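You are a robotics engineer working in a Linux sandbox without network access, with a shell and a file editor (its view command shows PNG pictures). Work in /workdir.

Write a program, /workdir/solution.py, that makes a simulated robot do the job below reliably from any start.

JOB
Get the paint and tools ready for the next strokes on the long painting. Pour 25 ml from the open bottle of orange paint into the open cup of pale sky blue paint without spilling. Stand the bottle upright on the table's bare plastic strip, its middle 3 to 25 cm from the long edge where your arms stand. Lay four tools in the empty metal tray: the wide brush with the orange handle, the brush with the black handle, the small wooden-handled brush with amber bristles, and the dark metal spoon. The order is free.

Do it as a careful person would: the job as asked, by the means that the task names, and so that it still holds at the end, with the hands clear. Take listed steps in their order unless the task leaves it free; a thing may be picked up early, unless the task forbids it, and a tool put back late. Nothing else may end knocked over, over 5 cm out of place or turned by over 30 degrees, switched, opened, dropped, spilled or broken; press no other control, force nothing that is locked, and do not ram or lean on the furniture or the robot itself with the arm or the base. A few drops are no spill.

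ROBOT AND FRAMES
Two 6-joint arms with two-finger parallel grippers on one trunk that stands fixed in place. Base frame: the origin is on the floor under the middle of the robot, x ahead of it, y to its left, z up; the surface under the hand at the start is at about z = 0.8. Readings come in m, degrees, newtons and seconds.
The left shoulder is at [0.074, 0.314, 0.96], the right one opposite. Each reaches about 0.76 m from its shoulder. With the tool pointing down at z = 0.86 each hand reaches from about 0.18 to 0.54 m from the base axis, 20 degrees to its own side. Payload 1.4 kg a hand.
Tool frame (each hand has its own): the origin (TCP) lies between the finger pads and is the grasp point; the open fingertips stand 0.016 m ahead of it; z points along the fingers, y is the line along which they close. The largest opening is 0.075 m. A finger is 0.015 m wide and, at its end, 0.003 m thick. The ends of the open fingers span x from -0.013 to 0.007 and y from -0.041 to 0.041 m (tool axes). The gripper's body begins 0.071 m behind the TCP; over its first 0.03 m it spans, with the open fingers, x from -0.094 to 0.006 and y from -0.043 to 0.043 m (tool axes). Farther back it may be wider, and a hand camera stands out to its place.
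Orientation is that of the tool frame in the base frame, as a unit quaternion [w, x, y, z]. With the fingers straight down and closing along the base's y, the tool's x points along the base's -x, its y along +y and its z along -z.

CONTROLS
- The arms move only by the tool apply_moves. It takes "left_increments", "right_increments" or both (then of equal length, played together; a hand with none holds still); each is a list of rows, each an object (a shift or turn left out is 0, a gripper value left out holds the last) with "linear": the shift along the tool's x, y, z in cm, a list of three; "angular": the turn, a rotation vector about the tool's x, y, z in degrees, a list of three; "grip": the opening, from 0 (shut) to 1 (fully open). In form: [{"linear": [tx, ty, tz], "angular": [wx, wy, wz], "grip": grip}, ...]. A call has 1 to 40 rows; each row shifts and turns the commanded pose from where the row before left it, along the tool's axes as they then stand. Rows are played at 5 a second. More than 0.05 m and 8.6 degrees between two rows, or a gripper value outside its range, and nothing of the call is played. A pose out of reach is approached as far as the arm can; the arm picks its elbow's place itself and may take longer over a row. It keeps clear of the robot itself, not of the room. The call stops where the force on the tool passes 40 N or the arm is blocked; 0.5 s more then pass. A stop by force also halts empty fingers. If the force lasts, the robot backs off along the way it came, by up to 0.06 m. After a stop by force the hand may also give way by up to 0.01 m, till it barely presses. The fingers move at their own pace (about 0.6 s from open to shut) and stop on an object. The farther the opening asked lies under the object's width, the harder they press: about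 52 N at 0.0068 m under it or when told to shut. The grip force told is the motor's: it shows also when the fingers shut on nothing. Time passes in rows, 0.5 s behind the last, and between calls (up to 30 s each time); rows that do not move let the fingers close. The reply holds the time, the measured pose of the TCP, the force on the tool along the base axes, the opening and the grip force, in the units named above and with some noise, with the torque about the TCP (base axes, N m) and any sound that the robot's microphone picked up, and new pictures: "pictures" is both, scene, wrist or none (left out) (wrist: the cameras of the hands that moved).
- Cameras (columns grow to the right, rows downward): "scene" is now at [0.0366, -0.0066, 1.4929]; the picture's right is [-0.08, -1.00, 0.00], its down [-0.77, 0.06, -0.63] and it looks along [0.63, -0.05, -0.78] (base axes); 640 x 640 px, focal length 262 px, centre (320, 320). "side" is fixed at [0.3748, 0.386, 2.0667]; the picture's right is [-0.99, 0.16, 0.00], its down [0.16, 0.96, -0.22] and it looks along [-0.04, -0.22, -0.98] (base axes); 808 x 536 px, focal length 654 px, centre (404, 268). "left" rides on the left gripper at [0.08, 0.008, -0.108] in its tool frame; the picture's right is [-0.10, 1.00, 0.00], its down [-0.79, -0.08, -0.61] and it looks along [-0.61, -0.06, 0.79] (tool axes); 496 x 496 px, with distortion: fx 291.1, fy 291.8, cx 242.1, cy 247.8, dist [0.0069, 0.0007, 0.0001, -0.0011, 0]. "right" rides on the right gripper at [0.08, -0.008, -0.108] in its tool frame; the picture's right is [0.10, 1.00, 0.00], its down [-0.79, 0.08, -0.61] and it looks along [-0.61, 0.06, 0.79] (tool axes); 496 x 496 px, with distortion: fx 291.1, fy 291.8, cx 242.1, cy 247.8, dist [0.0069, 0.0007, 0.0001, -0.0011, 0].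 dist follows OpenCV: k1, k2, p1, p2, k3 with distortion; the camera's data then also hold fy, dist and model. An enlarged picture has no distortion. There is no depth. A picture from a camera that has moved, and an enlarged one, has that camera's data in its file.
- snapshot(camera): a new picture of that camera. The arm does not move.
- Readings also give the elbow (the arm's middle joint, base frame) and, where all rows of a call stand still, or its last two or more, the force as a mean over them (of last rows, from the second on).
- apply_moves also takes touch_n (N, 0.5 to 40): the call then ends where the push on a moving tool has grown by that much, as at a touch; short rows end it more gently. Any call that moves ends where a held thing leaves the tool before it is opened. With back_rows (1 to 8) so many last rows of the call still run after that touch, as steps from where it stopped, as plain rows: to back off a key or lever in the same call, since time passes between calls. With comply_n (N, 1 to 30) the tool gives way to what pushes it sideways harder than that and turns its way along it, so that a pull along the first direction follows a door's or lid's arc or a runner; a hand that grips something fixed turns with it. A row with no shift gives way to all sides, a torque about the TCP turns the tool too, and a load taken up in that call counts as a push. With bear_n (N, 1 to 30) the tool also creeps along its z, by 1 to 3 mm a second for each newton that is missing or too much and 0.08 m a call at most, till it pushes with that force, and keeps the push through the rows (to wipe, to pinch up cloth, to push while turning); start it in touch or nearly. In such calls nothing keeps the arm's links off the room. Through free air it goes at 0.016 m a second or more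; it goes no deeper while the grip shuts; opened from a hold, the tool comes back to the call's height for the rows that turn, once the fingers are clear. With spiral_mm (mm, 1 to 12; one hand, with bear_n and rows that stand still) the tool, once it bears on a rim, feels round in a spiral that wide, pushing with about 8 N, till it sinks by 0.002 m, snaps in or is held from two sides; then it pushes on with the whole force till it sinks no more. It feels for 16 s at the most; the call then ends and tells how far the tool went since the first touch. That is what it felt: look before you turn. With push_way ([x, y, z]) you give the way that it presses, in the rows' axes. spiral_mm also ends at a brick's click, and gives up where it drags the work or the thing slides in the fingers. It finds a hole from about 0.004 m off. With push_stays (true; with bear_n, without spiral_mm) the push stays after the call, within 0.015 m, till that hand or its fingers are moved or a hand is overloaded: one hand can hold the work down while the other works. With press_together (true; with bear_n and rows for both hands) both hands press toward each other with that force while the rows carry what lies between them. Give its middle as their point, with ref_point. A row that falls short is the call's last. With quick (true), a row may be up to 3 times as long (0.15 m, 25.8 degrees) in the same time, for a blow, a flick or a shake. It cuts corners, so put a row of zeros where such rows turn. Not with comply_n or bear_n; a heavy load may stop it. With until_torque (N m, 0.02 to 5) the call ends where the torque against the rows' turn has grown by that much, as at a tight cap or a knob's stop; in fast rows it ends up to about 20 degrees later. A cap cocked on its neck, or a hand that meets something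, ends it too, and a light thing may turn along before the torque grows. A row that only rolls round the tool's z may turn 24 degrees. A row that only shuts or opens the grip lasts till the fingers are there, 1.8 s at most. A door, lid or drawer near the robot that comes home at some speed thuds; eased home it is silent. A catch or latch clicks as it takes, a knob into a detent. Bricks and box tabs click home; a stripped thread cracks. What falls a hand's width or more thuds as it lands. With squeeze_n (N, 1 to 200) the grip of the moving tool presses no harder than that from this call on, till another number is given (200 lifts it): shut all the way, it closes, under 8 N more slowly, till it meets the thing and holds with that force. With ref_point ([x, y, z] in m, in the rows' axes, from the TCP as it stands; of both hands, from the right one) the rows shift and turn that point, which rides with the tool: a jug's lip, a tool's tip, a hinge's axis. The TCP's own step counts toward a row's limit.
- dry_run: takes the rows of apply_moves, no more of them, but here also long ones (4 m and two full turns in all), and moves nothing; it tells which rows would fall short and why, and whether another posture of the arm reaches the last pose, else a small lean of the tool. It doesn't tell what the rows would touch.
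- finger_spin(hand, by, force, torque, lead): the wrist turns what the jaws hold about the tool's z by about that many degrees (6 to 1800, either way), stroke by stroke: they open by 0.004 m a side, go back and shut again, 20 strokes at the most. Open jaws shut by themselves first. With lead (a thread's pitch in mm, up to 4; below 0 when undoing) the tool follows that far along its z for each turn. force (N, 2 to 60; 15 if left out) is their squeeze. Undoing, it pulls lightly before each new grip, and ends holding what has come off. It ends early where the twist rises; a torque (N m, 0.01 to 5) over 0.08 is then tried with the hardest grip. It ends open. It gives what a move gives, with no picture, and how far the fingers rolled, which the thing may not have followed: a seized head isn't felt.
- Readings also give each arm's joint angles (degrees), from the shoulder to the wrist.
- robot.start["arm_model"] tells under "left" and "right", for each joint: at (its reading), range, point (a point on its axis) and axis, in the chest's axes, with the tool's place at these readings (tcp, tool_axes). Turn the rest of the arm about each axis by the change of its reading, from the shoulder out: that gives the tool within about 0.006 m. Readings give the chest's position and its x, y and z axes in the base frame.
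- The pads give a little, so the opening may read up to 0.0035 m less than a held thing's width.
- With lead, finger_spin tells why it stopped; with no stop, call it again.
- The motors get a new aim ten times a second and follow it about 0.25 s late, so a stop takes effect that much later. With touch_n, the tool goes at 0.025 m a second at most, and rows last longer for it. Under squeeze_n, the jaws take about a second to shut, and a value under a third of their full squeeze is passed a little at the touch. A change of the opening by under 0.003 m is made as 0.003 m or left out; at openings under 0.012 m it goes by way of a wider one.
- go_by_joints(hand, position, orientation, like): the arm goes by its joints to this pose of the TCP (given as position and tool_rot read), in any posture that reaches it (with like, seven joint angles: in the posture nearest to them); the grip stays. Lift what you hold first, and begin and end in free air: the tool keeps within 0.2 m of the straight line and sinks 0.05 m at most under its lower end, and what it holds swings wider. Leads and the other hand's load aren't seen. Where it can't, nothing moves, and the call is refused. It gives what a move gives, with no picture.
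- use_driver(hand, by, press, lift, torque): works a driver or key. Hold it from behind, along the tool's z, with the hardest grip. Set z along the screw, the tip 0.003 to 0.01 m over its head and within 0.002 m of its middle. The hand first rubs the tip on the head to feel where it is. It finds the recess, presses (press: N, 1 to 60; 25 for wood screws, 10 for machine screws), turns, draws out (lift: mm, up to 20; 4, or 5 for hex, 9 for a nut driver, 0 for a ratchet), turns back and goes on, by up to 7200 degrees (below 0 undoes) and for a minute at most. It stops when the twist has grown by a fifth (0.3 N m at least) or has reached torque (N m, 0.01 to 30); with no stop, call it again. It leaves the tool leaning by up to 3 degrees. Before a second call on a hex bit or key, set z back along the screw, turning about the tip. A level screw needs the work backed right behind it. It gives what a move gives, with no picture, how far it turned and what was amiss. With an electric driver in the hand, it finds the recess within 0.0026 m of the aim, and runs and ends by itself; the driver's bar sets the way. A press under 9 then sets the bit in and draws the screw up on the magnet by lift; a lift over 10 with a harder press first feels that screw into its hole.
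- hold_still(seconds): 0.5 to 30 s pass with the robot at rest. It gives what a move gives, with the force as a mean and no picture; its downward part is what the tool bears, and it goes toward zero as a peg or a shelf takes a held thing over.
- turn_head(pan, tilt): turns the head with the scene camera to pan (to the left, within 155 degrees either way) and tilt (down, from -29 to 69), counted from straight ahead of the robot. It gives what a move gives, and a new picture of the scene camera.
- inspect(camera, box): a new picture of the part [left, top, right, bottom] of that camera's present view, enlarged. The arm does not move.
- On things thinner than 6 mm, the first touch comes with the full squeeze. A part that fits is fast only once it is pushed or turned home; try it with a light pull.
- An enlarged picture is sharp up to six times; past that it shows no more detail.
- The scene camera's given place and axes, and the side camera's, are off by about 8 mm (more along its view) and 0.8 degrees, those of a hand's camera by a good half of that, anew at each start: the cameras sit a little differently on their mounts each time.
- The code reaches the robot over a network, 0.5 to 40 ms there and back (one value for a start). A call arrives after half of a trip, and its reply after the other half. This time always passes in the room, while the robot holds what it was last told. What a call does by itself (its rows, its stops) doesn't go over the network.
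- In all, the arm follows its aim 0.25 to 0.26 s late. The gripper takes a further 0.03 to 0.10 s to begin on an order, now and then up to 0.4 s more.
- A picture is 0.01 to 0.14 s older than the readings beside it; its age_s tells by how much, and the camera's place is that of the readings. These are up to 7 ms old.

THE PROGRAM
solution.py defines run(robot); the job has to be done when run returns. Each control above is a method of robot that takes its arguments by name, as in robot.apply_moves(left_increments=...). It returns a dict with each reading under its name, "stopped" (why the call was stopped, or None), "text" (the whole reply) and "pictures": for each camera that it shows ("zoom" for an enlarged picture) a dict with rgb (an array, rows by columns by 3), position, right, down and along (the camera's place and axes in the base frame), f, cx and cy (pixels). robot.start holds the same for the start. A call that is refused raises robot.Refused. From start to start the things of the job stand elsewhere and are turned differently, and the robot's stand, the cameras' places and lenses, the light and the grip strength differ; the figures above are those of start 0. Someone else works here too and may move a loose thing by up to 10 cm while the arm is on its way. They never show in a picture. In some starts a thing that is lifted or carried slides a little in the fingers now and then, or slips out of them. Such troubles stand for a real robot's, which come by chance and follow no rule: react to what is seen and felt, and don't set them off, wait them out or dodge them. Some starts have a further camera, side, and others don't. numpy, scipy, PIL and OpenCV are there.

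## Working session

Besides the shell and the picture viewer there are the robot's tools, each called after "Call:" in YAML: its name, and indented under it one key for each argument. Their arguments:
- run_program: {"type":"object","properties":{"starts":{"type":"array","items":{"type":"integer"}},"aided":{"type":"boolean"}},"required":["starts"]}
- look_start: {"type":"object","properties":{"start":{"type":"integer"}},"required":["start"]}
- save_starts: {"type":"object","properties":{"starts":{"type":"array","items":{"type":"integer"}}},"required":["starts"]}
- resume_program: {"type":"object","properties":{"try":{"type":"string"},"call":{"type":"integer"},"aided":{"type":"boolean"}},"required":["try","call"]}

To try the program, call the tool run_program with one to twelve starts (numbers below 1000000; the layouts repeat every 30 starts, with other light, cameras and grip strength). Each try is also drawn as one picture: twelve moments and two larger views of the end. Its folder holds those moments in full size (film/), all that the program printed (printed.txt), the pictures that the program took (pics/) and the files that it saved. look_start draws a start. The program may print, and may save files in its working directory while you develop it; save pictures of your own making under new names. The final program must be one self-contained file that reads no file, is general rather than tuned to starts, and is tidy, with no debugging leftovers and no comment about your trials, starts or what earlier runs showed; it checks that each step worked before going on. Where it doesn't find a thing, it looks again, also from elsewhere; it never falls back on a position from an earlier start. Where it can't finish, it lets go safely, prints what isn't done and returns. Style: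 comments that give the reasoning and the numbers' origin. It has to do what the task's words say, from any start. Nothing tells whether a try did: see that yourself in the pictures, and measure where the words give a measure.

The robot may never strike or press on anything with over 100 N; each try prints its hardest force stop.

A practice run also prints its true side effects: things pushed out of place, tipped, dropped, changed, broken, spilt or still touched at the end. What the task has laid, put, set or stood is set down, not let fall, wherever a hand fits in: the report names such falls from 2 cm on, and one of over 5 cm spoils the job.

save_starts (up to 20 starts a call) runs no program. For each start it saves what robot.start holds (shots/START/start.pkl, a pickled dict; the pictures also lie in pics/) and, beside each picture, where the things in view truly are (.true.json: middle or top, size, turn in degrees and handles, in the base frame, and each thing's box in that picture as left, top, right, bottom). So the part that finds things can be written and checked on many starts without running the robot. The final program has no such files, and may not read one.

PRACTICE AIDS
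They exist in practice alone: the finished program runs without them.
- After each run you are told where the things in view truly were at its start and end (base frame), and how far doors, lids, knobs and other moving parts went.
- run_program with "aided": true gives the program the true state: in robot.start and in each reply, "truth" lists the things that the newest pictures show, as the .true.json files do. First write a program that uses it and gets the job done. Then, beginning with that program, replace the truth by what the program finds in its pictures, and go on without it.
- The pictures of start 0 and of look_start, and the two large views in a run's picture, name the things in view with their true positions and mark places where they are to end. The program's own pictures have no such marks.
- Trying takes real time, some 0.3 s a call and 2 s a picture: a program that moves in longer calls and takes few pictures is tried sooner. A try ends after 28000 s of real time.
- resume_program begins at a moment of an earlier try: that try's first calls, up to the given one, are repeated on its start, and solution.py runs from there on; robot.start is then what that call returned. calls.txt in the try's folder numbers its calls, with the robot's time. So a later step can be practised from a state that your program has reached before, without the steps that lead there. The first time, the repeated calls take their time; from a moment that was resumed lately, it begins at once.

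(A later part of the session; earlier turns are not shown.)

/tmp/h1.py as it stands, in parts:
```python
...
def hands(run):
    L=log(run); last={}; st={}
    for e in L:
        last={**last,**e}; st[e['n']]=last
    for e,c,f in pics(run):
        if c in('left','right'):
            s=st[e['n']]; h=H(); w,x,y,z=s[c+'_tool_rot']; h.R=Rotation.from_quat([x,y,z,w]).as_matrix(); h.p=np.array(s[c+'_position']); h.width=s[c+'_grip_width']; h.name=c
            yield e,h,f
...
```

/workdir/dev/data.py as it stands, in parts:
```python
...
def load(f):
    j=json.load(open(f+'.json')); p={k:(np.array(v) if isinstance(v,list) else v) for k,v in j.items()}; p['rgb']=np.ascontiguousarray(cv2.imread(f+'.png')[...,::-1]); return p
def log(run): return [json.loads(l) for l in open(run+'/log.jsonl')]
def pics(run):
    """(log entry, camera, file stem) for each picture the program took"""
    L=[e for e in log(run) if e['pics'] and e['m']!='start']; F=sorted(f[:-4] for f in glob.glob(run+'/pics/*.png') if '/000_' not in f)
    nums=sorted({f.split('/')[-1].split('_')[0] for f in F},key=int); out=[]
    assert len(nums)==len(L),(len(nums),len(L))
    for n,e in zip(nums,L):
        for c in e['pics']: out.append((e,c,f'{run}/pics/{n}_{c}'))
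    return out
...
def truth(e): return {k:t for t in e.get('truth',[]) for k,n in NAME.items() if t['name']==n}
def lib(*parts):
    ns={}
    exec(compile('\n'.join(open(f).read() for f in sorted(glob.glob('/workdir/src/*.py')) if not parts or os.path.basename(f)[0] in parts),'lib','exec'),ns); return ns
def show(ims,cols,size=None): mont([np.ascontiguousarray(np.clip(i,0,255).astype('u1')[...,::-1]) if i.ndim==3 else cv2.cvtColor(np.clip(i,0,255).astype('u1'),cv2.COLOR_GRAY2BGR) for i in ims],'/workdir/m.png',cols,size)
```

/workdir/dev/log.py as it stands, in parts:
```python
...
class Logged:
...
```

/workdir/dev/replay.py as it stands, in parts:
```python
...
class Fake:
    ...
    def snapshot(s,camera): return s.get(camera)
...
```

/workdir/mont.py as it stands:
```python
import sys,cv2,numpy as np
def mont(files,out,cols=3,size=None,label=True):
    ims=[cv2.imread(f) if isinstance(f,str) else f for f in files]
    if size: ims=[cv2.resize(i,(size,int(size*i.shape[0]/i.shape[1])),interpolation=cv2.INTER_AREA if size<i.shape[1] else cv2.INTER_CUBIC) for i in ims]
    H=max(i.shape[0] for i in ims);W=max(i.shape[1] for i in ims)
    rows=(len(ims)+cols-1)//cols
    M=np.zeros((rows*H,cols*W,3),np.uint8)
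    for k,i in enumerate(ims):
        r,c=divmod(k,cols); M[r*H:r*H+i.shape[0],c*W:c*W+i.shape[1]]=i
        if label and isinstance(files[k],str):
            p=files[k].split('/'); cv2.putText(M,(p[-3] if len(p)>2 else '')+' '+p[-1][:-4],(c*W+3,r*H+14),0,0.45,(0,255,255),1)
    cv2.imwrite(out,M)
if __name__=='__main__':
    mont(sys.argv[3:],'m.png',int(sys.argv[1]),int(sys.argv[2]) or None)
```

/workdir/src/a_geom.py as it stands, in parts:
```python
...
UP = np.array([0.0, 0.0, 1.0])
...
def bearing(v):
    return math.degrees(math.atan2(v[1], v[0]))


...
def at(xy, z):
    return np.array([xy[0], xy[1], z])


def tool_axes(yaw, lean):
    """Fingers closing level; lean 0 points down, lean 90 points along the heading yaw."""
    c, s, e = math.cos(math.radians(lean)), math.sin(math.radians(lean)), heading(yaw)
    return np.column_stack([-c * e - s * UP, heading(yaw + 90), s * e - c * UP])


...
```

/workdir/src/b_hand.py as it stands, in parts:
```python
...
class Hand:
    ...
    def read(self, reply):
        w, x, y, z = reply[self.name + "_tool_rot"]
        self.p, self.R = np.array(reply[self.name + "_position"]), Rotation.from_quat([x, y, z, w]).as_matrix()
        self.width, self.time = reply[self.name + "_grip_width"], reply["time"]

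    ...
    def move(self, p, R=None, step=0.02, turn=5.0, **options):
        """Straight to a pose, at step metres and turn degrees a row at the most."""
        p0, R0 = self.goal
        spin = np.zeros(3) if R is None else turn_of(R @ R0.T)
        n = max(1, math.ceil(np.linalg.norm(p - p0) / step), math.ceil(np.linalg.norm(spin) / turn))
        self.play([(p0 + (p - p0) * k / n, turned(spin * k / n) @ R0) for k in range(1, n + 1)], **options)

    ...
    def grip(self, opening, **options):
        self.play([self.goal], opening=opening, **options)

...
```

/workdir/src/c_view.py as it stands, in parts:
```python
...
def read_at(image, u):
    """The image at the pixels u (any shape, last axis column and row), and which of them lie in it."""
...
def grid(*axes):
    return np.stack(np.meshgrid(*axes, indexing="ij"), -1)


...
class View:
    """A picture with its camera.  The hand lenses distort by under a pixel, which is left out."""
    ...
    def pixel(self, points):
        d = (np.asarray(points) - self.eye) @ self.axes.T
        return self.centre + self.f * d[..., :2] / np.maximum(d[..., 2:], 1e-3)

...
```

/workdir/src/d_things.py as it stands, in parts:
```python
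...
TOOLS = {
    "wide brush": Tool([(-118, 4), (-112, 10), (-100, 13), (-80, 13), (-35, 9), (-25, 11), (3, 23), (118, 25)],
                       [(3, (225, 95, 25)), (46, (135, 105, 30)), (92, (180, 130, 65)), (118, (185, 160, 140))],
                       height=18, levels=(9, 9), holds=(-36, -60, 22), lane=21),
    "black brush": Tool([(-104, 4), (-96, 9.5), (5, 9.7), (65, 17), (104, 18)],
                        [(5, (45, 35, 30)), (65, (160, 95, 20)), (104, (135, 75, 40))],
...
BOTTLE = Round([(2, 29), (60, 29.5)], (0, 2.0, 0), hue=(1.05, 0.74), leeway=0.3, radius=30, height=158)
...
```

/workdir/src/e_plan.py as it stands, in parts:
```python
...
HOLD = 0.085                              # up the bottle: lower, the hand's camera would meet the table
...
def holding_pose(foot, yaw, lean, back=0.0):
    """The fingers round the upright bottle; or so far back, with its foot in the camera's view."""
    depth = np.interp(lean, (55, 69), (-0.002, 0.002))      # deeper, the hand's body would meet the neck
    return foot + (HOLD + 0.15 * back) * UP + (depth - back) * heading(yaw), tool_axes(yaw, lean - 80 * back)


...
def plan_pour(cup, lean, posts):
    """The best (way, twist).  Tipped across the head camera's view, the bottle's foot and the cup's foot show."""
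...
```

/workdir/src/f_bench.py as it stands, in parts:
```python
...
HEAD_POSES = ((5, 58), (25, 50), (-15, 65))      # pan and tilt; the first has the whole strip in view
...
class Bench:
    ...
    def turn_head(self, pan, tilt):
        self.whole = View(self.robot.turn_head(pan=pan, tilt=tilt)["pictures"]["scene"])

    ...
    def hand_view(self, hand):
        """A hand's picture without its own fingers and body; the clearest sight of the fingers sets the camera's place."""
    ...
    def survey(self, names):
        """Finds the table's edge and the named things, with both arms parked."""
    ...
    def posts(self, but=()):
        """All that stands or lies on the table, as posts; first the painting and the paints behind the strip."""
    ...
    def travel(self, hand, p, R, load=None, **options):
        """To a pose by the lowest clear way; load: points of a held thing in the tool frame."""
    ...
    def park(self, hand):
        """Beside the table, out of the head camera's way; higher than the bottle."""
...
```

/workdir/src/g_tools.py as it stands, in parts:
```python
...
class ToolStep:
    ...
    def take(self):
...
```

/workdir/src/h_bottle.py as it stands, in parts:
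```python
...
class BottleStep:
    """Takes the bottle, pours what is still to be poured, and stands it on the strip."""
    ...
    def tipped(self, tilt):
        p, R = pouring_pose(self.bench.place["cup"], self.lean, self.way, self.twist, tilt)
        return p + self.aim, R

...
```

```bash
cd /workdir; cat dev/e_cal.py | head -40; cat > dev/e_hold.py <<'E'
def run(robot):
    robot=Logged(robot); bench=Bench(robot); b=BottleStep(bench)
    bench.turn_head(*HEAD_POSES[0])
    for hand in bench.hands.values():
        bench.hand_view(hand); hand.way_out = at(hand.p, 1.0), tool_axes(bearing(-hand.R[:, 0]), 15)
    for hand in bench.hands.values(): bench.park(hand)
    bench.survey(["tray","bottle",*TOOLS,"cup"])
    hand=b.hand
    def snap(tag):
        robot.tag=tag; robot.snapshot(camera='left'); robot.tag=''
    bo=hand.back_out
    def bo2():
        if b.load is not None and not hasattr(b,'x'): b.x=1; snap('ref %d'%b.lean)
        bo()
    hand.back_out=bo2
    b.take(); snap('h lifted')
    up=hand.goal
    (b.way,b.twist),b.aim=plan_pour(bench.place['cup'],b.lean,bench.posts()),b.offset
    bench.travel(hand,*b.tipped(40),b.load); snap('h 40')
    for t in (50,60,68,74,50):
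        hand.move(*b.tipped(t),step=0.008,turn=3); robot.hold_still(seconds=1); snap('h %d'%t)
    for n in (20,14,9):
        hand.grip(0,squeeze_n=n); robot.hold_still(seconds=1); snap('h sq%d'%n)
    hand.grip(0,squeeze_n=40); snap('h again')
    for t in (62,74,40):
        hand.move(*b.tipped(t),step=0.008,turn=3); snap('h %d'%t)
    bench.travel(hand,*up,b.load); snap('h up')
E
./build e_hold
```

```text
import sys as _sys
_F=None; _R=None
_K={'wide brush':'wide orange','black brush':'black mop','small brush':'small amber','spoon':'old spoon','bottle':'squeeze bottle','cup':'blue paint cup','tray':'drip tray','cap':'nozzle cap'}
def _f(x):
    if isinstance(x,(float,np.floating)): return '%.3f'%x
    if isinstance(x,np.ndarray): return np.array2string(x,precision=3,suppress_small=True) if x.size<8 else '..'
    if isinstance(x,(tuple,list)): return '('+' '.join(_f(y) for y in x)+')'
    return str(x)
def P(*a): print('%6.1f'%_R.last['time'],'#%d'%_R.n,*map(_f,a),file=_F,flush=True)
def _t(name):
    t=_R.truth(_K[name]); return '' if not t else 'TRUE %s y%s t%s'%(t['centre'],t['yaw'],t.get('tilt'))
def _wrap(owner,name,after=None,tag=None):
    g=globals(); f=g[name] if owner is None else getattr(owner,name)
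    def w(*a,**k):
        old=_R.tag
        if tag: _R.tag=tag if isinstance(tag,str) else tag(*a)
        try: r=f(*a,**k)
        except Setback as e: P('  !!',name,e); raise
        finally: _R.tag=old
        if after: after(r,*a)
        return r
    if owner is None: g[name]=w
    else: setattr(owner,name,w)
def _by(): return _sys._getframe(3).f_code.co_name
_S={}
_wrap(None,'find_tool',lambda r,v,t,tool,last:_S.__setitem__([n for n in TOOLS if TOOLS[n] is tool][0][:2],'%.2f'%max(s for p,s in r)))
_wrap(None,'find_tray',lambda r,*a:_S.__setitem__('tray','%.2f'%max(s for p,s in r)))
_wrap(Round,'find',lambda r,s,*a:_S.__setitem__('bo' if s is BOTTLE else 'cup','%.2f'%max(s for p,s in r)))
def _loc(r,b,*a): P('locate',' '.join(k+v[1:] for k,v in _S.items()),'unseen',r,'cap',b.place.get('cap')); _S.clear()
_wrap(Bench,'locate',_loc)
_wrap(Bench,'survey',None,'survey')
_wrap(None,'next_step',lambda r,b,*a:P('NEXT',r[0],getattr(r[1],'hold',''),b.place.get(r[0]),_t(r[0]) if r[0] else ''))
_wrap(None,'spot_tool',lambda r,*a:_by()=='take' and P('  spot',r))
_wrap(None,'tray_stays',lambda r,*a:r or P('  tray_stays',r))
_wrap(Round,'spot',lambda r,s,v,f,*a:P('  bottle',(r[0]-f)*1000,r[2],_t('bottle')))
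_wrap(Round,'fit',lambda r,s,v,f,*a:_by()=='line_up' and P('  cup',(r[0]-f)*1000,r[1],_t('cup')))
_wrap(ToolStep,'take',lambda r,s:P('  taken',s.hand.width,s.offset*1000,_t(s.name)),lambda s:'take '+s.name)
_wrap(ToolStep,'carry',lambda r,s:P('  over',r[0],r[1].roll,s.hand.width,_t(s.name)),lambda s:'carry '+s.name)
_wrap(ToolStep,'put',lambda r,s,*a:P('  put',_t(s.name)))
def _bz(tag):
```

Call:
run_program:
  starts: [48,27,24,49]
  aided: true

```text
start 48: the program ran to its end; ended at 79 s after 70 calls; force stops 0; side effects: bottle orange is still touched; picture: runs/025_start48/film.png
truly, at the start (base frame, m): orange squeeze bottle middle [0.425, 0.273, 0.879], turned 87.0 degrees; sky blue paint cup middle [0.594, 0.293, 0.847], turned 91.0 degrees; bare front strip top [0.46, 0.031, 0.8], turned -90.0 degrees; wide orange brush middle [0.449, 0.049, 0.809], turned 4.0 degrees; metal drip tray middle [0.475, -0.18, 0.811], turned 0.0 degrees; black mop brush middle [0.443, -0.034, 0.81], turned -180.0 degrees; small amber brush middle [0.523, -0.384, 0.804], turned 158.0 degrees; old spoon middle [0.407, 0.163, 0.803], turned 9.0 degrees; orange nozzle cap middle [0.45, 0.45, 0.826], turned -90.0 degrees; sky blue cup lid middle [0.53, 0.55, 0.803], turned -90.0 degrees; canvas riser middle [0.78, -0.242, 0.83], turned -76.0 degrees; aqua cup lid middle [0.723, 0.563, 0.886], turned 10.0 degrees; aqua paint cup middle [0.723, 0.563, 0.843], turned 10.0 degrees
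truly, at the end (base frame, m): orange squeeze bottle middle [0.406, 0.273, 0.903], turned 85.0 degrees; sky blue paint cup middle [0.594, 0.293, 0.847], turned 91.0 degrees; bare front strip top [0.46, 0.031, 0.8], turned -90.0 degrees; wide orange brush middle [0.449, 0.049, 0.809], turned 4.0 degrees; metal drip tray middle [0.475, -0.18, 0.811], turned 0.0 degrees; black mop brush middle [0.443, -0.034, 0.81], turned -180.0 degrees; small amber brush middle [0.523, -0.384, 0.804], turned 158.0 degrees; old spoon middle [0.407, 0.163, 0.803], turned 9.0 degrees; orange nozzle cap middle [0.45, 0.45, 0.826], turned -90.0 degrees; sky blue cup lid middle [0.53, 0.55, 0.803], turned -90.0 degrees; canvas riser middle [0.776, 0.324, 0.83], turned -90.0 degrees; viridian cup lid middle [0.769, 0.482, 0.898], turned -50.0 degrees; viridian paint cup middle [0.769, 0.481, 0.849], turned -50.0 degrees; aqua cup lid middle [0.723, 0.563, 0.886], turned 10.0 degrees; aqua paint cup middle [0.723, 0.563, 0.843], turned 10.0 degrees

start 27: the program ran to its end; ended at 72 s after 63 calls; force stops 0; side effects: bottle orange is still touched; picture: runs/025_start27/film.png
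truly, at the start (base frame, m): orange squeeze bottle middle [0.467, 0.433, 0.879], turned 131.0 degrees; sky blue paint cup middle [0.583, 0.278, 0.847], turned -2.0 degrees; bare front strip top [0.46, 0.131, 0.8], turned -90.0 degrees; wide orange brush middle [0.436, 0.176, 0.809], turned -171.0 degrees; metal drip tray middle [0.475, -0.08, 0.811], turned 0.0 degrees; black mop brush middle [0.471, 0.086, 0.81], turned 0.0 degrees; small amber brush middle [0.417, -0.306, 0.804], turned -128.0 degrees; old spoon middle [0.429, 0.285, 0.803], turned 16.0 degrees; orange nozzle tip middle [0.45, 0.55, 0.851], turned -90.0 degrees; orange nozzle cap middle [0.45, 0.55, 0.826], turned -90.0 degrees; sky blue cup lid middle [0.53, 0.65, 0.803], turned -90.0 degrees; canvas riser middle [0.78, -0.142, 0.83], turned -76.0 degrees
truly, at the end (base frame, m): orange squeeze bottle middle [0.459, 0.425, 0.893], turned 139.0 degrees; sky blue paint cup middle [0.583, 0.278, 0.847], turned -2.0 degrees; bare front strip top [0.46, 0.131, 0.8], turned -90.0 degrees; wide orange brush middle [0.436, 0.176, 0.809], turned -171.0 degrees; metal drip tray middle [0.475, -0.08, 0.811], turned 0.0 degrees; black mop brush middle [0.471, 0.086, 0.81], turned 0.0 degrees; small amber brush middle [0.417, -0.306, 0.804], turned -128.0 degrees; old spoon middle [0.429, 0.285, 0.803], turned 16.0 degrees; orange nozzle cap middle [0.45, 0.55, 0.826], turned -90.0 degrees; sky blue cup lid middle [0.53, 0.65, 0.803], turned -90.0 degrees; canvas riser middle [0.776, 0.424, 0.83], turned -90.0 degrees; viridian cup lid middle [0.769, 0.582, 0.898], turned -50.0 degrees; viridian paint cup middle [0.769, 0.581, 0.849], turned -50.0 degrees; aqua cup lid middle [0.723, 0.663, 0.886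], turned 10.0 degrees; aqua paint cup middle [0.723, 0.663, 0.843], turned 10.0 degrees; mint paint bottle middle [0.797, 0.676, 0.881], turned -70.0 degrees
truly, parts that move: teal nozzle tip turns from 0 (shut) to 130 (open) degrees: -0 at the start, -0 to -0 on the way, -0 at the end

start 24: the program ran to its end; ended at 79 s after 68 calls; force stops 0; side effects: bottle orange is still touched; picture: runs/025_start24/film.png
truly, at the start (base frame, m): orange squeeze bottle middle [0.451, 0.384, 0.879], turned 176.0 degrees; sky blue paint cup middle [0.52, 0.16, 0.847], turned -90.0 degrees; bare front strip top [0.41, 0.031, 0.8], turned -90.0 degrees; wide orange brush middle [0.421, 0.065, 0.809], turned 0.0 degrees; metal drip tray middle [0.425, -0.18, 0.811], turned 0.0 degrees; black mop brush middle [0.421, -0.014, 0.81], turned 0.0 degrees; small amber brush middle [0.417, -0.356, 0.804], turned 178.0 degrees; old spoon middle [0.334, 0.191, 0.803], turned -43.0 degrees; orange nozzle cap middle [0.4, 0.45, 0.826], turned -90.0 degrees; sky blue cup lid middle [0.48, 0.55, 0.803], turned -90.0 degrees; canvas riser middle [0.73, -0.242, 0.83], turned -76.0 degrees; aqua cup lid middle [0.673, 0.563, 0.886], turned 10.0 degrees; aqua paint cup middle [0.673, 0.563, 0.843], turned 10.0 degrees; viridian cup lid middle [0.719, 0.482, 0.898], turned -50.0 degrees; viridian paint cup middle [0.719, 0.481, 0.849], turned -50.0 degrees; mint paint bottle middle [0.747, 0.576, 0.881], turned -70.0 degrees
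truly, at the end (base frame, m): orange squeeze bottle middle [0.441, 0.376, 0.894], turned 178.0 degrees; sky blue paint cup middle [0.52, 0.16, 0.847], turned -90.0 degrees; bare front strip top [0.41, 0.031, 0.8], turned -90.0 degrees; wide orange brush middle [0.421, 0.065, 0.809], turned 0.0 degrees; metal drip tray middle [0.425, -0.18, 0.811], turned 0.0 degrees; black mop brush middle [0.421, -0.014, 0.81], turned 0.0 degrees; small amber brush middle [0.417, -0.356, 0.804], turned 178.0 degrees; old spoon middle [0.334, 0.191, 0.803], turned -43.0 degrees; orange nozzle tip middle [0.4, 0.45, 0.851], turned -90.0 degrees; orange nozzle cap middle [0.4, 0.45, 0.826], turned -90.0 degrees; sky blue cup lid middle [0.48, 0.55, 0.803], turned -90.0 degrees; viridian cup lid middle [0.719, 0.482, 0.898], turned -50.0 degrees; canvas riser middle [0.726, 0.324, 0.83], turned -90.0 degrees; aqua cup lid middle [0.673, 0.563, 0.886], turned 10.0 degrees; viridian paint cup middle [0.719, 0.481, 0.849], turned -50.0 degrees; aqua paint cup middle [0.673, 0.563, 0.843], turned 10.0 degrees
truly, parts that move: mint flip top turns from 0 (shut) to 130 (open) degrees: -0 at the start, -0 to -0 on the way, -0 at the end; teal nozzle tip turns from 0 (shut) to 130 (open) degrees: -0 at the start, -0 to -0 on the way, -0 at the end

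start 49: the program ran to its end; ended at 70 s after 62 calls; force stops 0; side effects: bottle orange is still touched; picture: runs/025_start49/film.png
truly, at the start (base frame, m): orange squeeze bottle middle [0.37, 0.399, 0.879], turned 11.0 degrees; sky blue paint cup middle [0.449, 0.304, 0.847], turned 180.0 degrees; bare front strip top [0.36, 0.081, 0.8], turned -90.0 degrees; wide orange brush middle [0.371, 0.115, 0.809], turned 0.0 degrees; metal drip tray middle [0.345, -0.116, 0.811], turned 175.0 degrees; black mop brush middle [0.342, 0.051, 0.81], turned 179.0 degrees; small amber brush middle [0.384, -0.393, 0.804], turned -85.0 degrees; old spoon middle [0.336, 0.2, 0.803], turned -173.0 degrees; orange nozzle cap middle [0.35, 0.5, 0.826], turned -90.0 degrees; sky blue cup lid middle [0.43, 0.6, 0.803], turned -90.0 degrees; canvas riser middle [0.68, -0.192, 0.83], turned -76.0 degrees; aqua cup lid middle [0.623, 0.613, 0.886], turned 10.0 degrees; aqua paint cup middle [0.623, 0.613, 0.843], turned 10.0 degrees; viridian cup lid middle [0.669, 0.532, 0.898], turned -50.0 degrees; viridian paint cup middle [0.669, 0.531, 0.849], turned -50.0 degrees; mint paint bottle middle [0.697, 0.626, 0.881], turned -70.0 degrees
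truly, at the end (base frame, m): orange squeeze bottle middle [0.363, 0.394, 0.906], turned 12.0 degrees; sky blue paint cup middle [0.449, 0.304, 0.847], turned 180.0 degrees; bare front strip top [0.36, 0.081, 0.8], turned -90.0 degrees; wide orange brush middle [0.371, 0.115, 0.809], turned 0.0 degrees; metal drip tray middle [0.345, -0.116, 0.811], turned 175.0 degrees; black mop brush middle [0.342, 0.051, 0.81], turned 179.0 degrees; small amber brush middle [0.384, -0.393, 0.804], turned -85.0 degrees; old spoon middle [0.336, 0.2, 0.803], turned -173.0 degrees; orange nozzle cap middle [0.35, 0.5, 0.826], turned -90.0 degrees; sky blue cup lid middle [0.43, 0.6, 0.803], turned -90.0 degrees; canvas riser middle [0.676, 0.374, 0.83], turned -90.0 degrees; viridian cup lid middle [0.669, 0.532, 0.898], turned -50.0 degrees; viridian paint cup middle [0.669, 0.531, 0.849], turned -50.0 degrees; aqua cup lid middle [0.623, 0.613, 0.886], turned 10.0 degrees; aqua paint cup middle [0.623, 0.613, 0.843], turned 10.0 degrees; mint paint bottle middle [0.697, 0.626, 0.881], turned -70.0 degrees
truly, parts that move: mint flip top turns from 0 (shut) to 130 (open) degrees: -0 at the start, -0 to -0 on the way, -0 at the end; spray trigger turns from 0 (shut) to 20 (open) degrees: -0 at the start, -0 to -0 on the way, -0 at the end; teal nozzle tip turns from 0 (shut) to 130 (open) degrees: -0 at the start, -0 to -0 on the way, -0 at the end
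```

```bash
cd /workdir; cat > /tmp/h1.py <<'E'
from data import *
from scipy.spatial.transform import Rotation
F=[]
for run in sys.argv[1:]:
    out=[]
    for e in log(run):
        if 'left_position' in e:
            w,x,y,z=e['left_tool_rot']; R=Rotation.from_quat([x,y,z,w]).as_matrix(); p=np.array(e['left_position']); W=e['left_grip_width']; G=e['left_grip_force']
        t=truth(e).get('bottle')
        if e['pics'] and e['tag'][:2] in('h ','re'):
            out.append('%s w%.4f G%.0f %s/%.0f'%(e['tag'],W,G,t and t.get('tilt'),np.degrees(np.arccos((R@np.array([-np.sin(np.radians(69)),0,-np.cos(np.radians(69))]))[2]))))
    print(run,' | '.join(out))
    f=[f+'.png' for e,c,f in pics(run) if e['tag'][:2] in('h ','re')]; F+=[f[i] for i in (0,2,6,10,13,15)]
mont(F,'m.png',6,300)
E
./py /tmp/h1.py runs/025_*
```

```text
runs/025_start24 ref 69 w0.0571 G40 0/3 | h lifted w0.0571 G40 5/7 | h 40 w0.0567 G38 40/41 | h 50 w0.0567 G38 49/50 | h 60 w0.0567 G38 58/59 | h 68 w0.0567 G38 66/67 | h 74 w0.0567 G38 72/73 | h 50 w0.0567 G38 50/50 | h sq20 w0.0567 G20 50/50 | h sq14 w0.0569 G16 50/50 | h sq9 w0.0569 G10 49/50 | h again w0.0567 G40 49/50 | h 62 w0.0567 G40 59/61 | h 74 w0.0567 G40 71/73 | h 40 w0.0567 G40 40/41 | h up w0.0567 G40 4/7
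runs/025_start27 ref 69 w0.0585 G37 1/0 | h lifted w0.0585 G36 4/4 | h 40 w0.0574 G38 38/41 | h 50 w0.0569 G38 46/50 | h 60 w0.0569 G38 56/59 | h 68 w0.0569 G38 63/67 | h 74 w0.0569 G38 69/73 | h 50 w0.0569 G38 47/50 | h sq20 w0.0569 G23 47/50 | h sq14 w0.0569 G16 47/50 | h sq9 w0.0571 G11 47/50 | h again w0.0569 G41 47/50 | h 62 w0.0569 G41 57/61 | h 74 w0.0569 G41 69/73 | h 40 w0.0569 G41 37/41 | h up w0.0569 G41 1/4
runs/025_start48 ref 69 w0.0591 G33 2/1 | h lifted w0.0591 G33 3/5 | h 40 w0.0591 G33 42/39 | h 50 w0.0591 G32 51/49 | h 60 w0.0591 G33 61/59 | h 68 w0.0591 G33 69/67 | h 74 w0.0591 G33 74/73 | h 50 w0.0591 G33 52/50 | h sq20 w0.0591 G22 52/50 | h sq14 w0.0591 G16 51/50 | h sq9 w0.0591 G11 42/50 | h again w0.0591 G31 42/50 | h 62 w0.0591 G31 53/61 | h 74 w0.0591 G31 64/72 | h 40 w0.0591 G31 33/41 | h up w0.0591 G31 8/5
runs/025_start49 ref 69 w0.0585 G35 0/6 | h lifted w0.0585 G35 4/4 | h 40 w0.0585 G35 38/40 | h 50 w0.0585 G35 48/49 | h 60 w0.0585 G35 58/59 | h 68 w0.0585 G35 65/67 | h 74 w0.0585 G34 71/73 | h 50 w0.0585 G35 49/50 | h sq20 w0.0587 G19 49/50 | h sq14 w0.0587 G11 39/50 | h sq9 w0.0587 G12 39/50 | h again w0.0584 G34 40/50 | h 62 w0.0584 G34 50/61 | h 74 w0.0584 G33 62/73 | h 40 w0.0584 G33 30/41 | h up w0.0584 G33 7/4
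```

View /workdir/m.png

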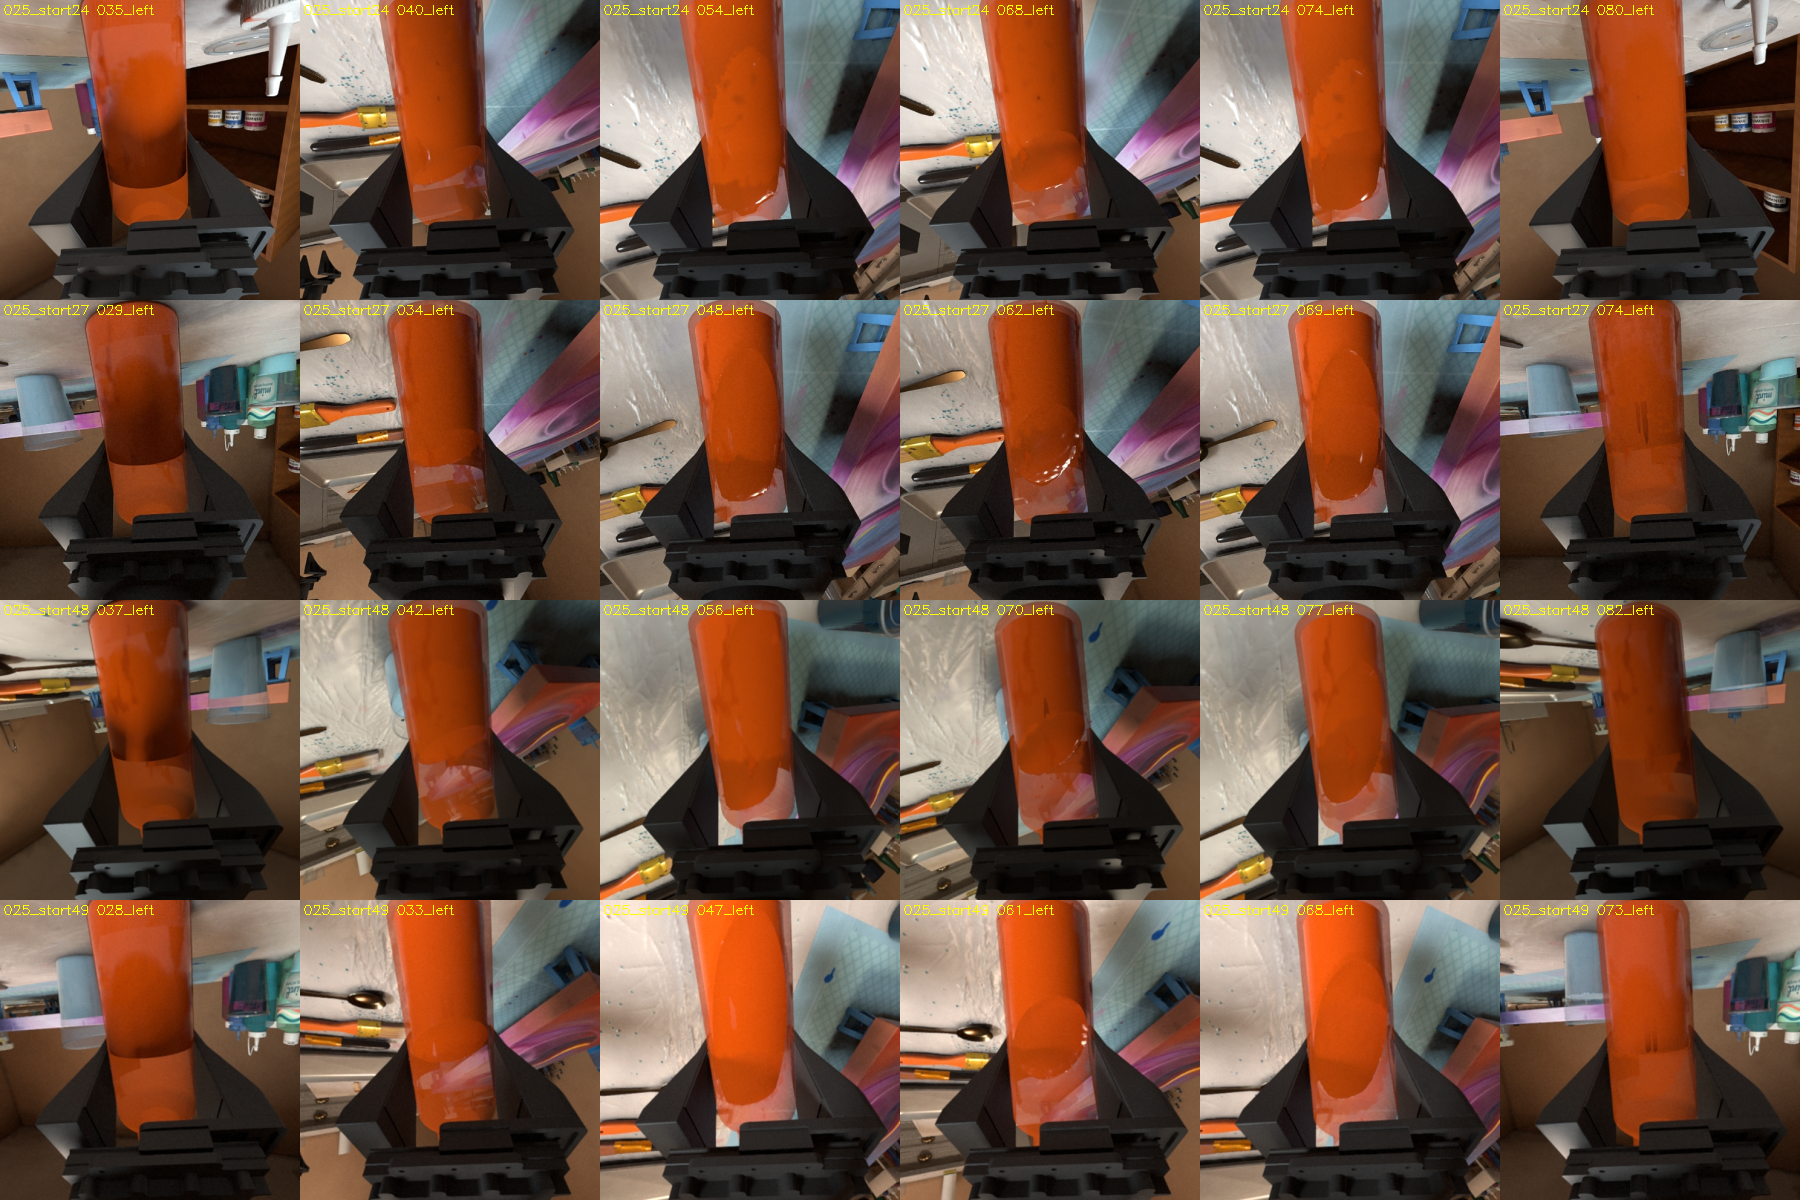

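```bash
cd /workdir; cat > /tmp/h2.py <<'E'
from data import *
from scipy.spatial.transform import Rotation
globals().update(lib())
def held_range(view, foot, axis):
    toward = (view.eye - foot) @ (np.eye(3) - np.outer(axis, axis))
    far, outs = np.linalg.norm(toward), np.arange(0.012, 0.055, 0.0002)
    side, height, out = grid([-1, 1], np.linspace(0.014, 0.046, 17), outs).transpose(3, 0, 1, 2)[..., None]
    red = view.read(foot + height * axis + side * out * np.cross(axis, toward) / far)[0][..., 1]
    inner, outer, beyond = red[..., :-30], red[..., 8:-22], red[..., 30:]
    edge = np.tanh((inner - outer) / 0.2) - np.tanh((outer - beyond).clip(0) / 0.2)
    half = outs[4 + edge.argmax(-1)].mean(0)
    return BOTTLE.radius * math.hypot(1, far / np.median(half)) - far, np.median(edge.max(-1),axis=1).min(), np.median(abs(half-np.median(half)))
for run in sys.argv[1:]:
    out=[]; H={}
    for e in log(run):
        if 'left_position' in e:
            w,x,y,z=e['left_tool_rot']; R=Rotation.from_quat([x,y,z,w]).as_matrix(); p=np.array(e['left_position'])
        H[e['n']]=p,R
    ref=None
    for e,c,f in pics(run):
        if e['tag'][:2] in('h ','re'):
            p,R=H[e['n']]; t=truth(e).get('bottle'); v=View(load(f))
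            p0,R0=holding_pose(np.zeros(3),0,69); foot,axis=p-R@R0.T@p0,R@R0.T@UP
            d,s,sp=held_range(v,foot,axis); a=np.degrees(d/(HOLD-0.03)); ref=a if ref is None else ref
            print(run[-7:],'%-9s'%e['tag'],'%5.1f %5.1f  s %.2f sp %.1f'%(a,a-ref,s,sp*1000),'  true',round(np.degrees(np.arccos(axis[2]))-t['tilt']))
E
./py /tmp/h2.py runs/025_*
```

```text
start24 ref 69     -6.0   0.0  s 0.93 sp 0.2   true 3
start24 h lifted   -5.6   0.4  s 0.93 sp 0.1   true 2
start24 h 40       -4.4   1.5  s 0.76 sp 0.1   true 1
start24 h 50       -4.0   2.0  s 0.92 sp 0.1   true 1
start24 h 60       -4.0   2.0  s 0.96 sp 0.1   true 1
start24 h 68       -4.8   1.2  s 0.93 sp 0.1   true 1
start24 h 74       -5.2   0.8  s 0.89 sp 0.1   true 1
start24 h 50       -4.0   2.0  s 0.85 sp 0.1   true 0
start24 h sq20     -4.0   2.0  s 0.84 sp 0.1   true 0
start24 h sq14     -4.4   1.6  s 0.86 sp 0.2   true 0
start24 h sq9      -3.6   2.3  s 0.87 sp 0.2   true 1
start24 h again    -3.3   2.7  s 0.86 sp 0.2   true 1
start24 h 62       -3.6   2.3  s 0.95 sp 0.0   true 2
start24 h 74       -3.6   2.4  s 0.91 sp 0.0   true 2
start24 h 40       -3.6   2.3  s 0.80 sp 0.1   true 1
start24 h up       -4.9   1.1  s 0.92 sp 0.1   true 3
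start27 ref 69      4.5   0.0  s 0.85 sp 0.1   true -1
start27 h lifted    4.5  -0.0  s 0.85 sp 0.2   true 0
start27 h 40        4.5  -0.0  s 0.71 sp 0.1   true 3
start27 h 50        5.8   1.3  s 0.92 sp 0.2   true 4
start27 h 60        6.3   1.8  s 0.98 sp 0.1   true 3
start27 h 68        5.8   1.3  s 0.95 sp 0.1   true 4
start27 h 74        5.4   0.9  s 0.95 sp 0.1   true 4
start27 h 50        5.4   0.9  s 0.97 sp 0.1   true 3
start27 h sq20      5.4   0.9  s 0.96 sp 0.1   true 3
start27 h sq14      5.8   1.3  s 0.92 sp 0.1   true 3
start27 h sq9       5.4   0.9  s 0.92 sp 0.2   true 3
start27 h again     5.8   1.3  s 0.96 sp 0.1   true 3
start27 h 62        5.8   1.3  s 0.96 sp 0.0   true 4
start27 h 74        5.8   1.3  s 0.96 sp 0.2   true 4
start27 h 40        5.8   1.3  s 0.79 sp 0.1   true 4
start27 h up        6.7   2.2  s 0.90 sp 0.3   true 3
start48 ref 69     -0.9   0.0  s 0.76 sp 0.1   true -1
start48 h lifted   -1.8  -0.8  s 0.85 sp 0.2   true 2
start48 h 40       -2.9  -2.0  s 0.89 sp 0.4   true -3
start48 h 50       -2.1  -1.2  s 0.96 sp 0.2   true -2
start48 h 60       -1.7  -0.8  s 0.96 sp 0.1   true -2
start48 h 68       -1.7  -0.8  s 0.94 sp 0.1   true -2
start48 h 74       -1.7  -0.8  s 0.94 sp 0.1   true -1
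start48 h 50       -2.1  -1.2  s 0.95 sp 0.1   true -2
start48 h sq20     -2.1  -1.2  s 0.96 sp 0.1   true -2
start48 h sq14     -0.9   0.0  s 0.96 sp 0.1   true -1
start48 h sq9       7.6   8.6  s 0.92 sp 0.4   true 8
start48 h again     7.6   8.6  s 0.91 sp 0.5   true 8
start48 h 62        9.0  10.0  s 0.95 sp 0.2   true 8
start48 h 74        9.0  10.0  s 0.95 sp 0.5   true 8
start48 h 40        9.5  10.4  s 0.84 sp 0.4   true 8
start48 h up       10.4  11.4  s 0.80 sp 0.5   true -3
start49 ref 69     -7.7   0.0  s 0.62 sp 0.1   true 6
start49 h lifted   -8.1  -0.4  s 0.84 sp 0.1   true 0
start49 h 40       -6.2   1.5  s 0.86 sp 0.2   true 2
start49 h 50       -6.2   1.5  s 0.92 sp 0.3   true 1
start49 h 60       -6.6   1.1  s 0.91 sp 0.5   true 1
start49 h 68       -5.9   1.8  s 0.90 sp 0.2   true 2
start49 h 74       -6.3   1.4  s 0.89 sp 0.1   true 2
start49 h 50        7.2  14.9  s 0.80 sp 0.2   true 1
start49 h sq20     -6.3   1.5  s 0.77 sp 0.2   true 1
start49 h sq14      1.9   9.6  s 0.89 sp 0.7   true 11
start49 h sq9       2.4  10.1  s 0.90 sp 0.8   true 11
start49 h again     2.8  10.5  s 0.90 sp 0.8   true 10
start49 h 62        2.8  10.5  s 0.89 sp 0.6   true 11
start49 h 74        2.8  10.5  s 0.89 sp 0.5   true 11
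start49 h 40       19.1  26.8  s 0.90 sp 0.6   true 11
start49 h up        2.8  10.5  s 0.63 sp 0.5   true -3
```

```bash
cd /workdir; cat > /tmp/h3.py <<'E'
exec(open('/tmp/h2.py').read().split('for run in')[0])
ims=[]
for run,idx in (('runs/025_start49',(0,2,7,14,15)),('runs/025_start27',(2,14)),('runs/025_start48',(0,15))):
    H={}
    for e in log(run):
        if 'left_position' in e:
            w,x,y,z=e['left_tool_rot']; R=Rotation.from_quat([x,y,z,w]).as_matrix(); p=np.array(e['left_position'])
        H[e['n']]=p,R
    L=[(e,f) for e,c,f in pics(run) if e['tag'][:2] in('h ','re')]
    for i in idx:
        e,f=L[i]; p,R=H[e['n']]; view=View(load(f))
        p0,R0=holding_pose(np.zeros(3),0,69); foot,axis=p-R@R0.T@p0,R@R0.T@UP
        toward = (view.eye - foot) @ (np.eye(3) - np.outer(axis, axis)); far=np.linalg.norm(toward)
        height,out=grid(np.arange(0,0.07,0.0002),np.arange(-0.055,0.055,0.0002)).transpose(2,0,1)[...,None]
        P=foot+height*axis+out*np.cross(axis,toward)/far
        red=view.read(P)[0][...,1]; rgb=read_at(view.rgb,view.pixel(P))[0]
        print(np.round(red[150,::10],2)[[*range(7,17),*range(38,48)]])
        ims.append(np.vstack([rgb,np.repeat((red*130+40)[...,None],3,-1)]))
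show(ims,5,360)
E
./py /tmp/h3.py
```

```text
[-0.12 -0.15 -0.16  0.19  0.51  0.74  0.93  1.16  1.38  1.27  1.26  1.22  1.24  0.95  0.63 -0.11 -0.16 -0.21 -0.22 -0.24]
[-0.14 -0.13 -0.11  0.38  0.63  0.55  1.01  1.27  1.31  1.3   1.28  1.03  0.77  0.77  0.41  0.16  0.16  0.14  0.14  0.14]
[0.18 0.18 0.17 0.36 0.54 0.49 0.73 1.31 1.3  1.28 1.29 1.14 0.77 0.7  0.38 0.18 0.17 0.16 0.16 0.19]
[-0.14 -0.13 -0.11  0.23  0.68  0.61  0.54  1.14  1.28  1.29  0.82  0.74  0.55  0.16  0.15  0.15  0.14  0.15  0.13  0.15]
[-0.16 -0.17 -0.17  0.06  0.51  0.59  0.78  1.01  1.21  1.37  0.86  0.88  0.49 -0.08 -0.12 -0.17 -0.18 -0.19 -0.19 -0.17]
[-0.28 -0.23 -0.21 -0.11 -0.07 -0.02  0.34  0.54  0.72  1.17  1.39  1.18  0.79  0.66  0.58  0.09  0.08  0.08  0.09  0.09]
[-0.06 -0.06 -0.04 -0.    0.02  0.04  0.41  0.65  0.6   1.05  1.34  1.1   0.73  0.65  0.43  0.08  0.09  0.1   0.08  0.09]
[-0.11 -0.09 -0.09 -0.09  0.1   0.19  0.42  0.65  0.78  0.91  1.27  1.25  1.05  0.6   0.07  0.03  0.08 -0.02  0.05  0.06]
[-0.09 -0.09 -0.07 -0.08 -0.09  0.04  0.56  0.62  1.11  0.95  1.25  1.23  1.11  0.47  0.4   0.42  0.45  0.46  0.47  0.44]
```

View /workdir/m.png

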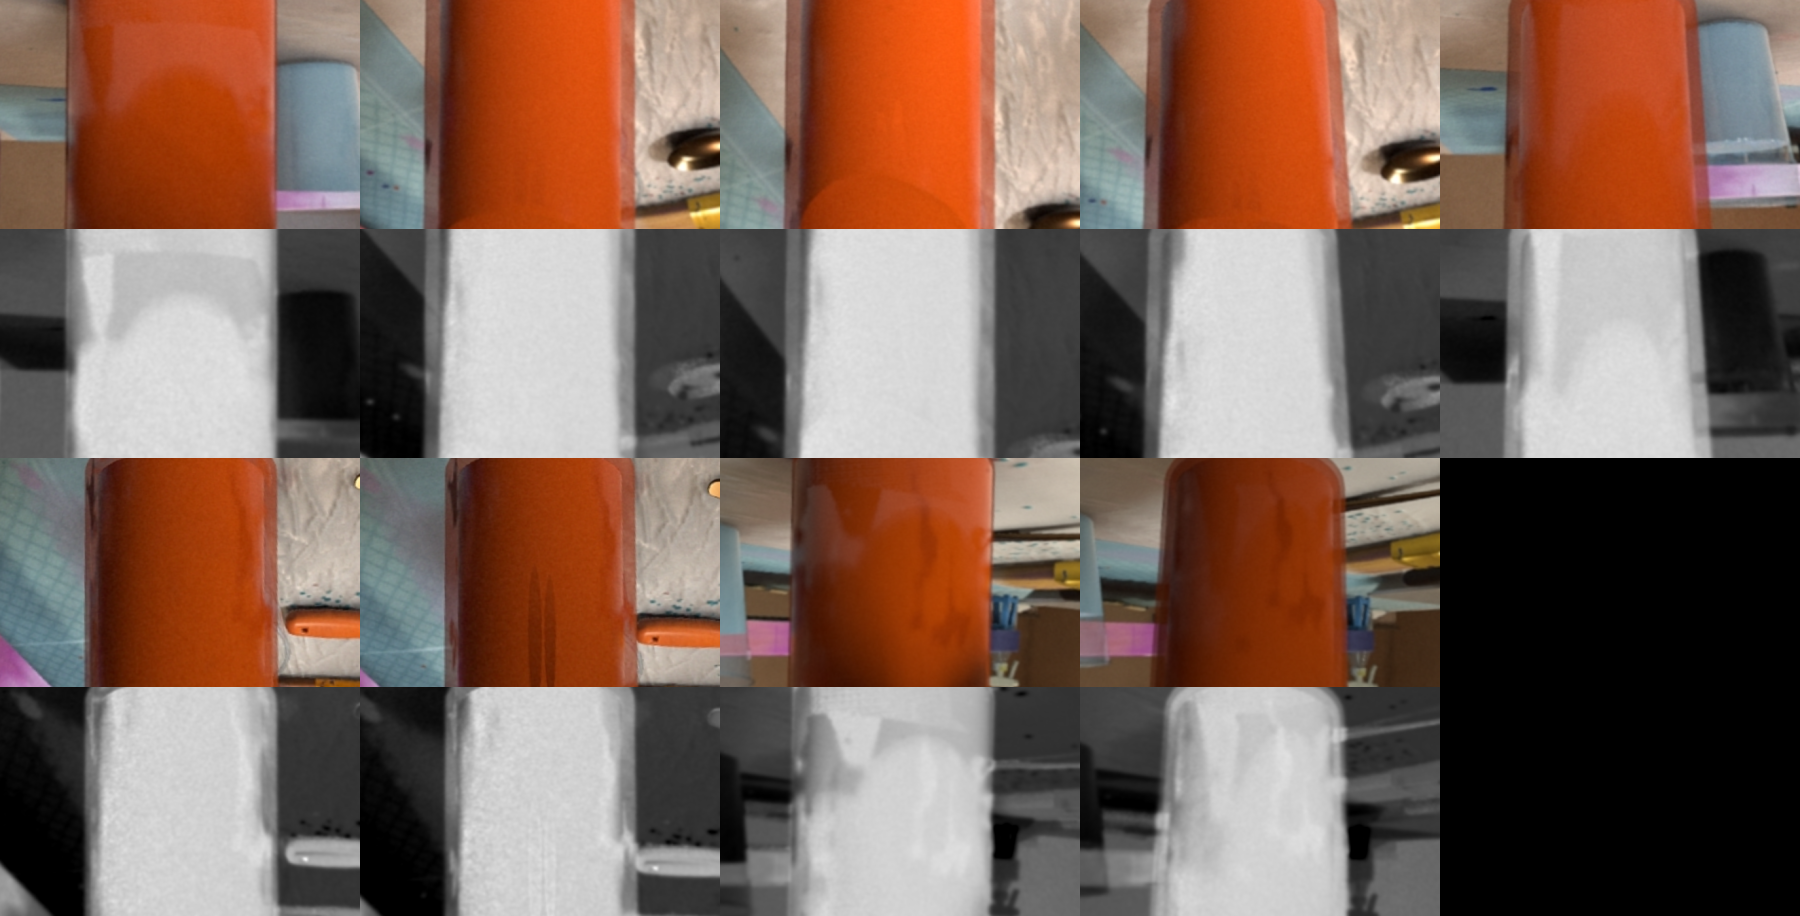

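```bash
cd /workdir; sed -i 's/red\[..., :-30\], red\[..., 8:-22\], red\[..., 30:\]/red[..., :-48], red[..., 8:-40], red[..., 48:]/' /tmp/h2.py; ./py /tmp/h2.py runs/025_* | awk '{printf "%s %s/%s/%s | ", $5,$7,$9,$11} NR%16==0{print ""}'
```

```text
0.0 0.94/0.1/3 | 0.4 0.93/0.1/2 | 1.2 0.68/0.1/1 | 2.0 0.95/0.1/1 | 2.4 0.96/0.1/1 | 1.6 0.92/0.0/1 | 1.2 0.93/0.1/1 | 2.0 0.86/0.1/0 | 2.0 0.82/0.1/0 | 1.6 0.85/0.1/0 | 2.3 0.84/0.2/1 | 2.7 0.83/0.2/1 | 3.1 0.97/0.1/2 | 2.4 0.92/0.0/2 | 2.7 0.75/0.2/1 | 1.1 0.86/0.2/3 | 
0.0 0.79/0.1/-1 | -0.4 0.80/0.1/0 | -1.3 0.52/0.3/3 | 0.9 0.86/0.1/4 | 1.8 0.99/0.1/3 | 1.3 0.94/0.1/4 | 0.9 0.96/0.1/4 | 0.9 0.93/0.1/3 | 0.4 0.94/0.2/3 | 1.8 0.98/0.1/3 | 1.3 0.94/0.1/3 | 0.9 0.97/0.2/3 | 1.3 0.97/0.1/4 | 0.9 0.93/0.1/4 | 0.9 0.59/0.1/4 | 2.2 0.85/0.2/3 | 
0.0 0.72/0.1/-1 | -0.4 0.85/0.2/2 | -0.4 0.89/0.2/-3 | -0.8 0.94/0.2/-2 | -0.4 0.98/0.1/-2 | -1.2 0.88/0.1/-2 | -0.8 0.92/0.1/-1 | -0.4 0.96/0.1/-2 | -0.8 0.97/0.1/-2 | 0.0 0.97/0.1/-1 | 9.0 0.92/0.2/8 | 8.6 0.93/0.3/8 | 10.0 0.97/0.3/8 | 10.0 0.93/0.4/8 | 10.4 0.87/0.4/8 | 10.9 0.81/0.3/-3 | 
0.0 0.49/0.1/6 | -0.4 0.82/0.1/0 | 0.7 0.78/0.1/2 | 0.4 0.79/0.2/1 | 1.1 0.86/0.3/1 | -1.0 0.87/0.9/2 | -4.1 0.84/1.8/2 | 0.8 0.89/0.4/1 | 0.7 0.89/0.4/1 | 6.8 0.84/1.2/11 | 6.8 0.83/1.2/11 | 6.8 0.83/1.2/10 | 10.5 0.90/0.8/11 | 10.5 0.89/0.9/11 | 7.6 0.79/0.3/11 | 8.8 0.60/0.4/-3 | 
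```

```bash
cd /workdir; python3 - <<'E'
s=open('/tmp/h2.py').read()
a=s.index("    inner, outer, beyond"); b=s.index("    return BOTTLE")
s=s[:a]+"""    paint, inner, outer, beyond = (np.roll(red, -steps, -1)[..., 35:-35] for steps in (-35, -4, 4, 35))
    edge = np.tanh((inner - outer) / 0.2) + np.tanh((paint - outer) / 0.7) - np.tanh((outer - beyond).clip(0) / 0.3)
    half = outs[35 + edge.argmax(-1)].mean(0)
"""+s[b:]
open('/tmp/h2.py','w').write(s)
E
./py /tmp/h2.py runs/025_* | awk '{printf "%s %s/%s/%s | ", $5,$7,$9,$11} NR%16==0{print ""}'
```

```text
0.0 1.84/0.1/3 | -0.0 1.79/0.1/2 | 1.2 1.74/0.1/1 | 2.4 1.87/0.1/1 | 2.4 1.86/0.1/1 | 1.6 1.82/0.1/1 | 1.2 1.81/0.0/1 | 2.4 1.84/0.2/0 | 2.0 1.85/0.1/0 | 2.0 1.83/0.1/0 | 2.7 1.84/0.1/1 | 3.1 1.82/0.2/1 | 2.7 1.88/0.1/2 | 2.7 1.80/0.0/2 | 2.3 1.75/0.1/1 | 1.5 1.85/0.1/3 | 
0.0 1.76/0.1/-1 | -0.0 1.76/0.1/0 | -0.0 1.67/0.1/3 | 1.3 1.86/0.1/4 | 1.8 1.90/0.2/3 | 1.8 1.89/0.1/4 | 1.3 1.88/0.1/4 | 0.9 1.85/0.1/3 | 1.3 1.85/0.1/3 | 1.8 1.87/0.1/3 | 1.3 1.87/0.1/3 | 1.8 1.88/0.1/3 | 1.3 1.89/0.1/4 | 1.8 1.88/0.1/4 | 1.3 1.73/0.1/4 | 2.7 1.76/0.2/3 | 
0.0 1.46/0.1/-1 | -0.8 1.63/0.2/2 | -0.4 1.85/0.0/-3 | -1.6 1.89/0.3/-2 | -0.4 1.89/0.1/-2 | -0.8 1.88/0.1/-2 | -0.4 1.86/0.1/-1 | -0.8 1.92/0.1/-2 | -0.8 1.93/0.1/-2 | 0.4 1.93/0.0/-1 | 9.0 1.88/0.3/8 | 8.6 1.87/0.3/8 | 9.5 1.86/0.3/8 | 10.0 1.85/0.4/8 | 10.4 1.77/0.3/8 | 10.0 1.62/0.5/-3 | 
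0.0 1.63/0.1/6 | -0.4 1.81/0.1/0 | 1.1 1.75/0.1/2 | 1.1 1.77/0.1/1 | 2.6 1.79/0.1/1 | 2.2 1.83/0.2/2 | 1.8 1.81/0.1/2 | 2.2 1.68/0.2/1 | 1.8 1.75/0.2/1 | 10.5 1.76/0.9/11 | 10.9 1.76/0.8/11 | 10.5 1.76/0.8/10 | 11.3 1.82/0.6/11 | 10.5 1.78/0.5/11 | 9.2 1.62/0.6/11 | 8.8 1.69/0.5/-3 | 
```

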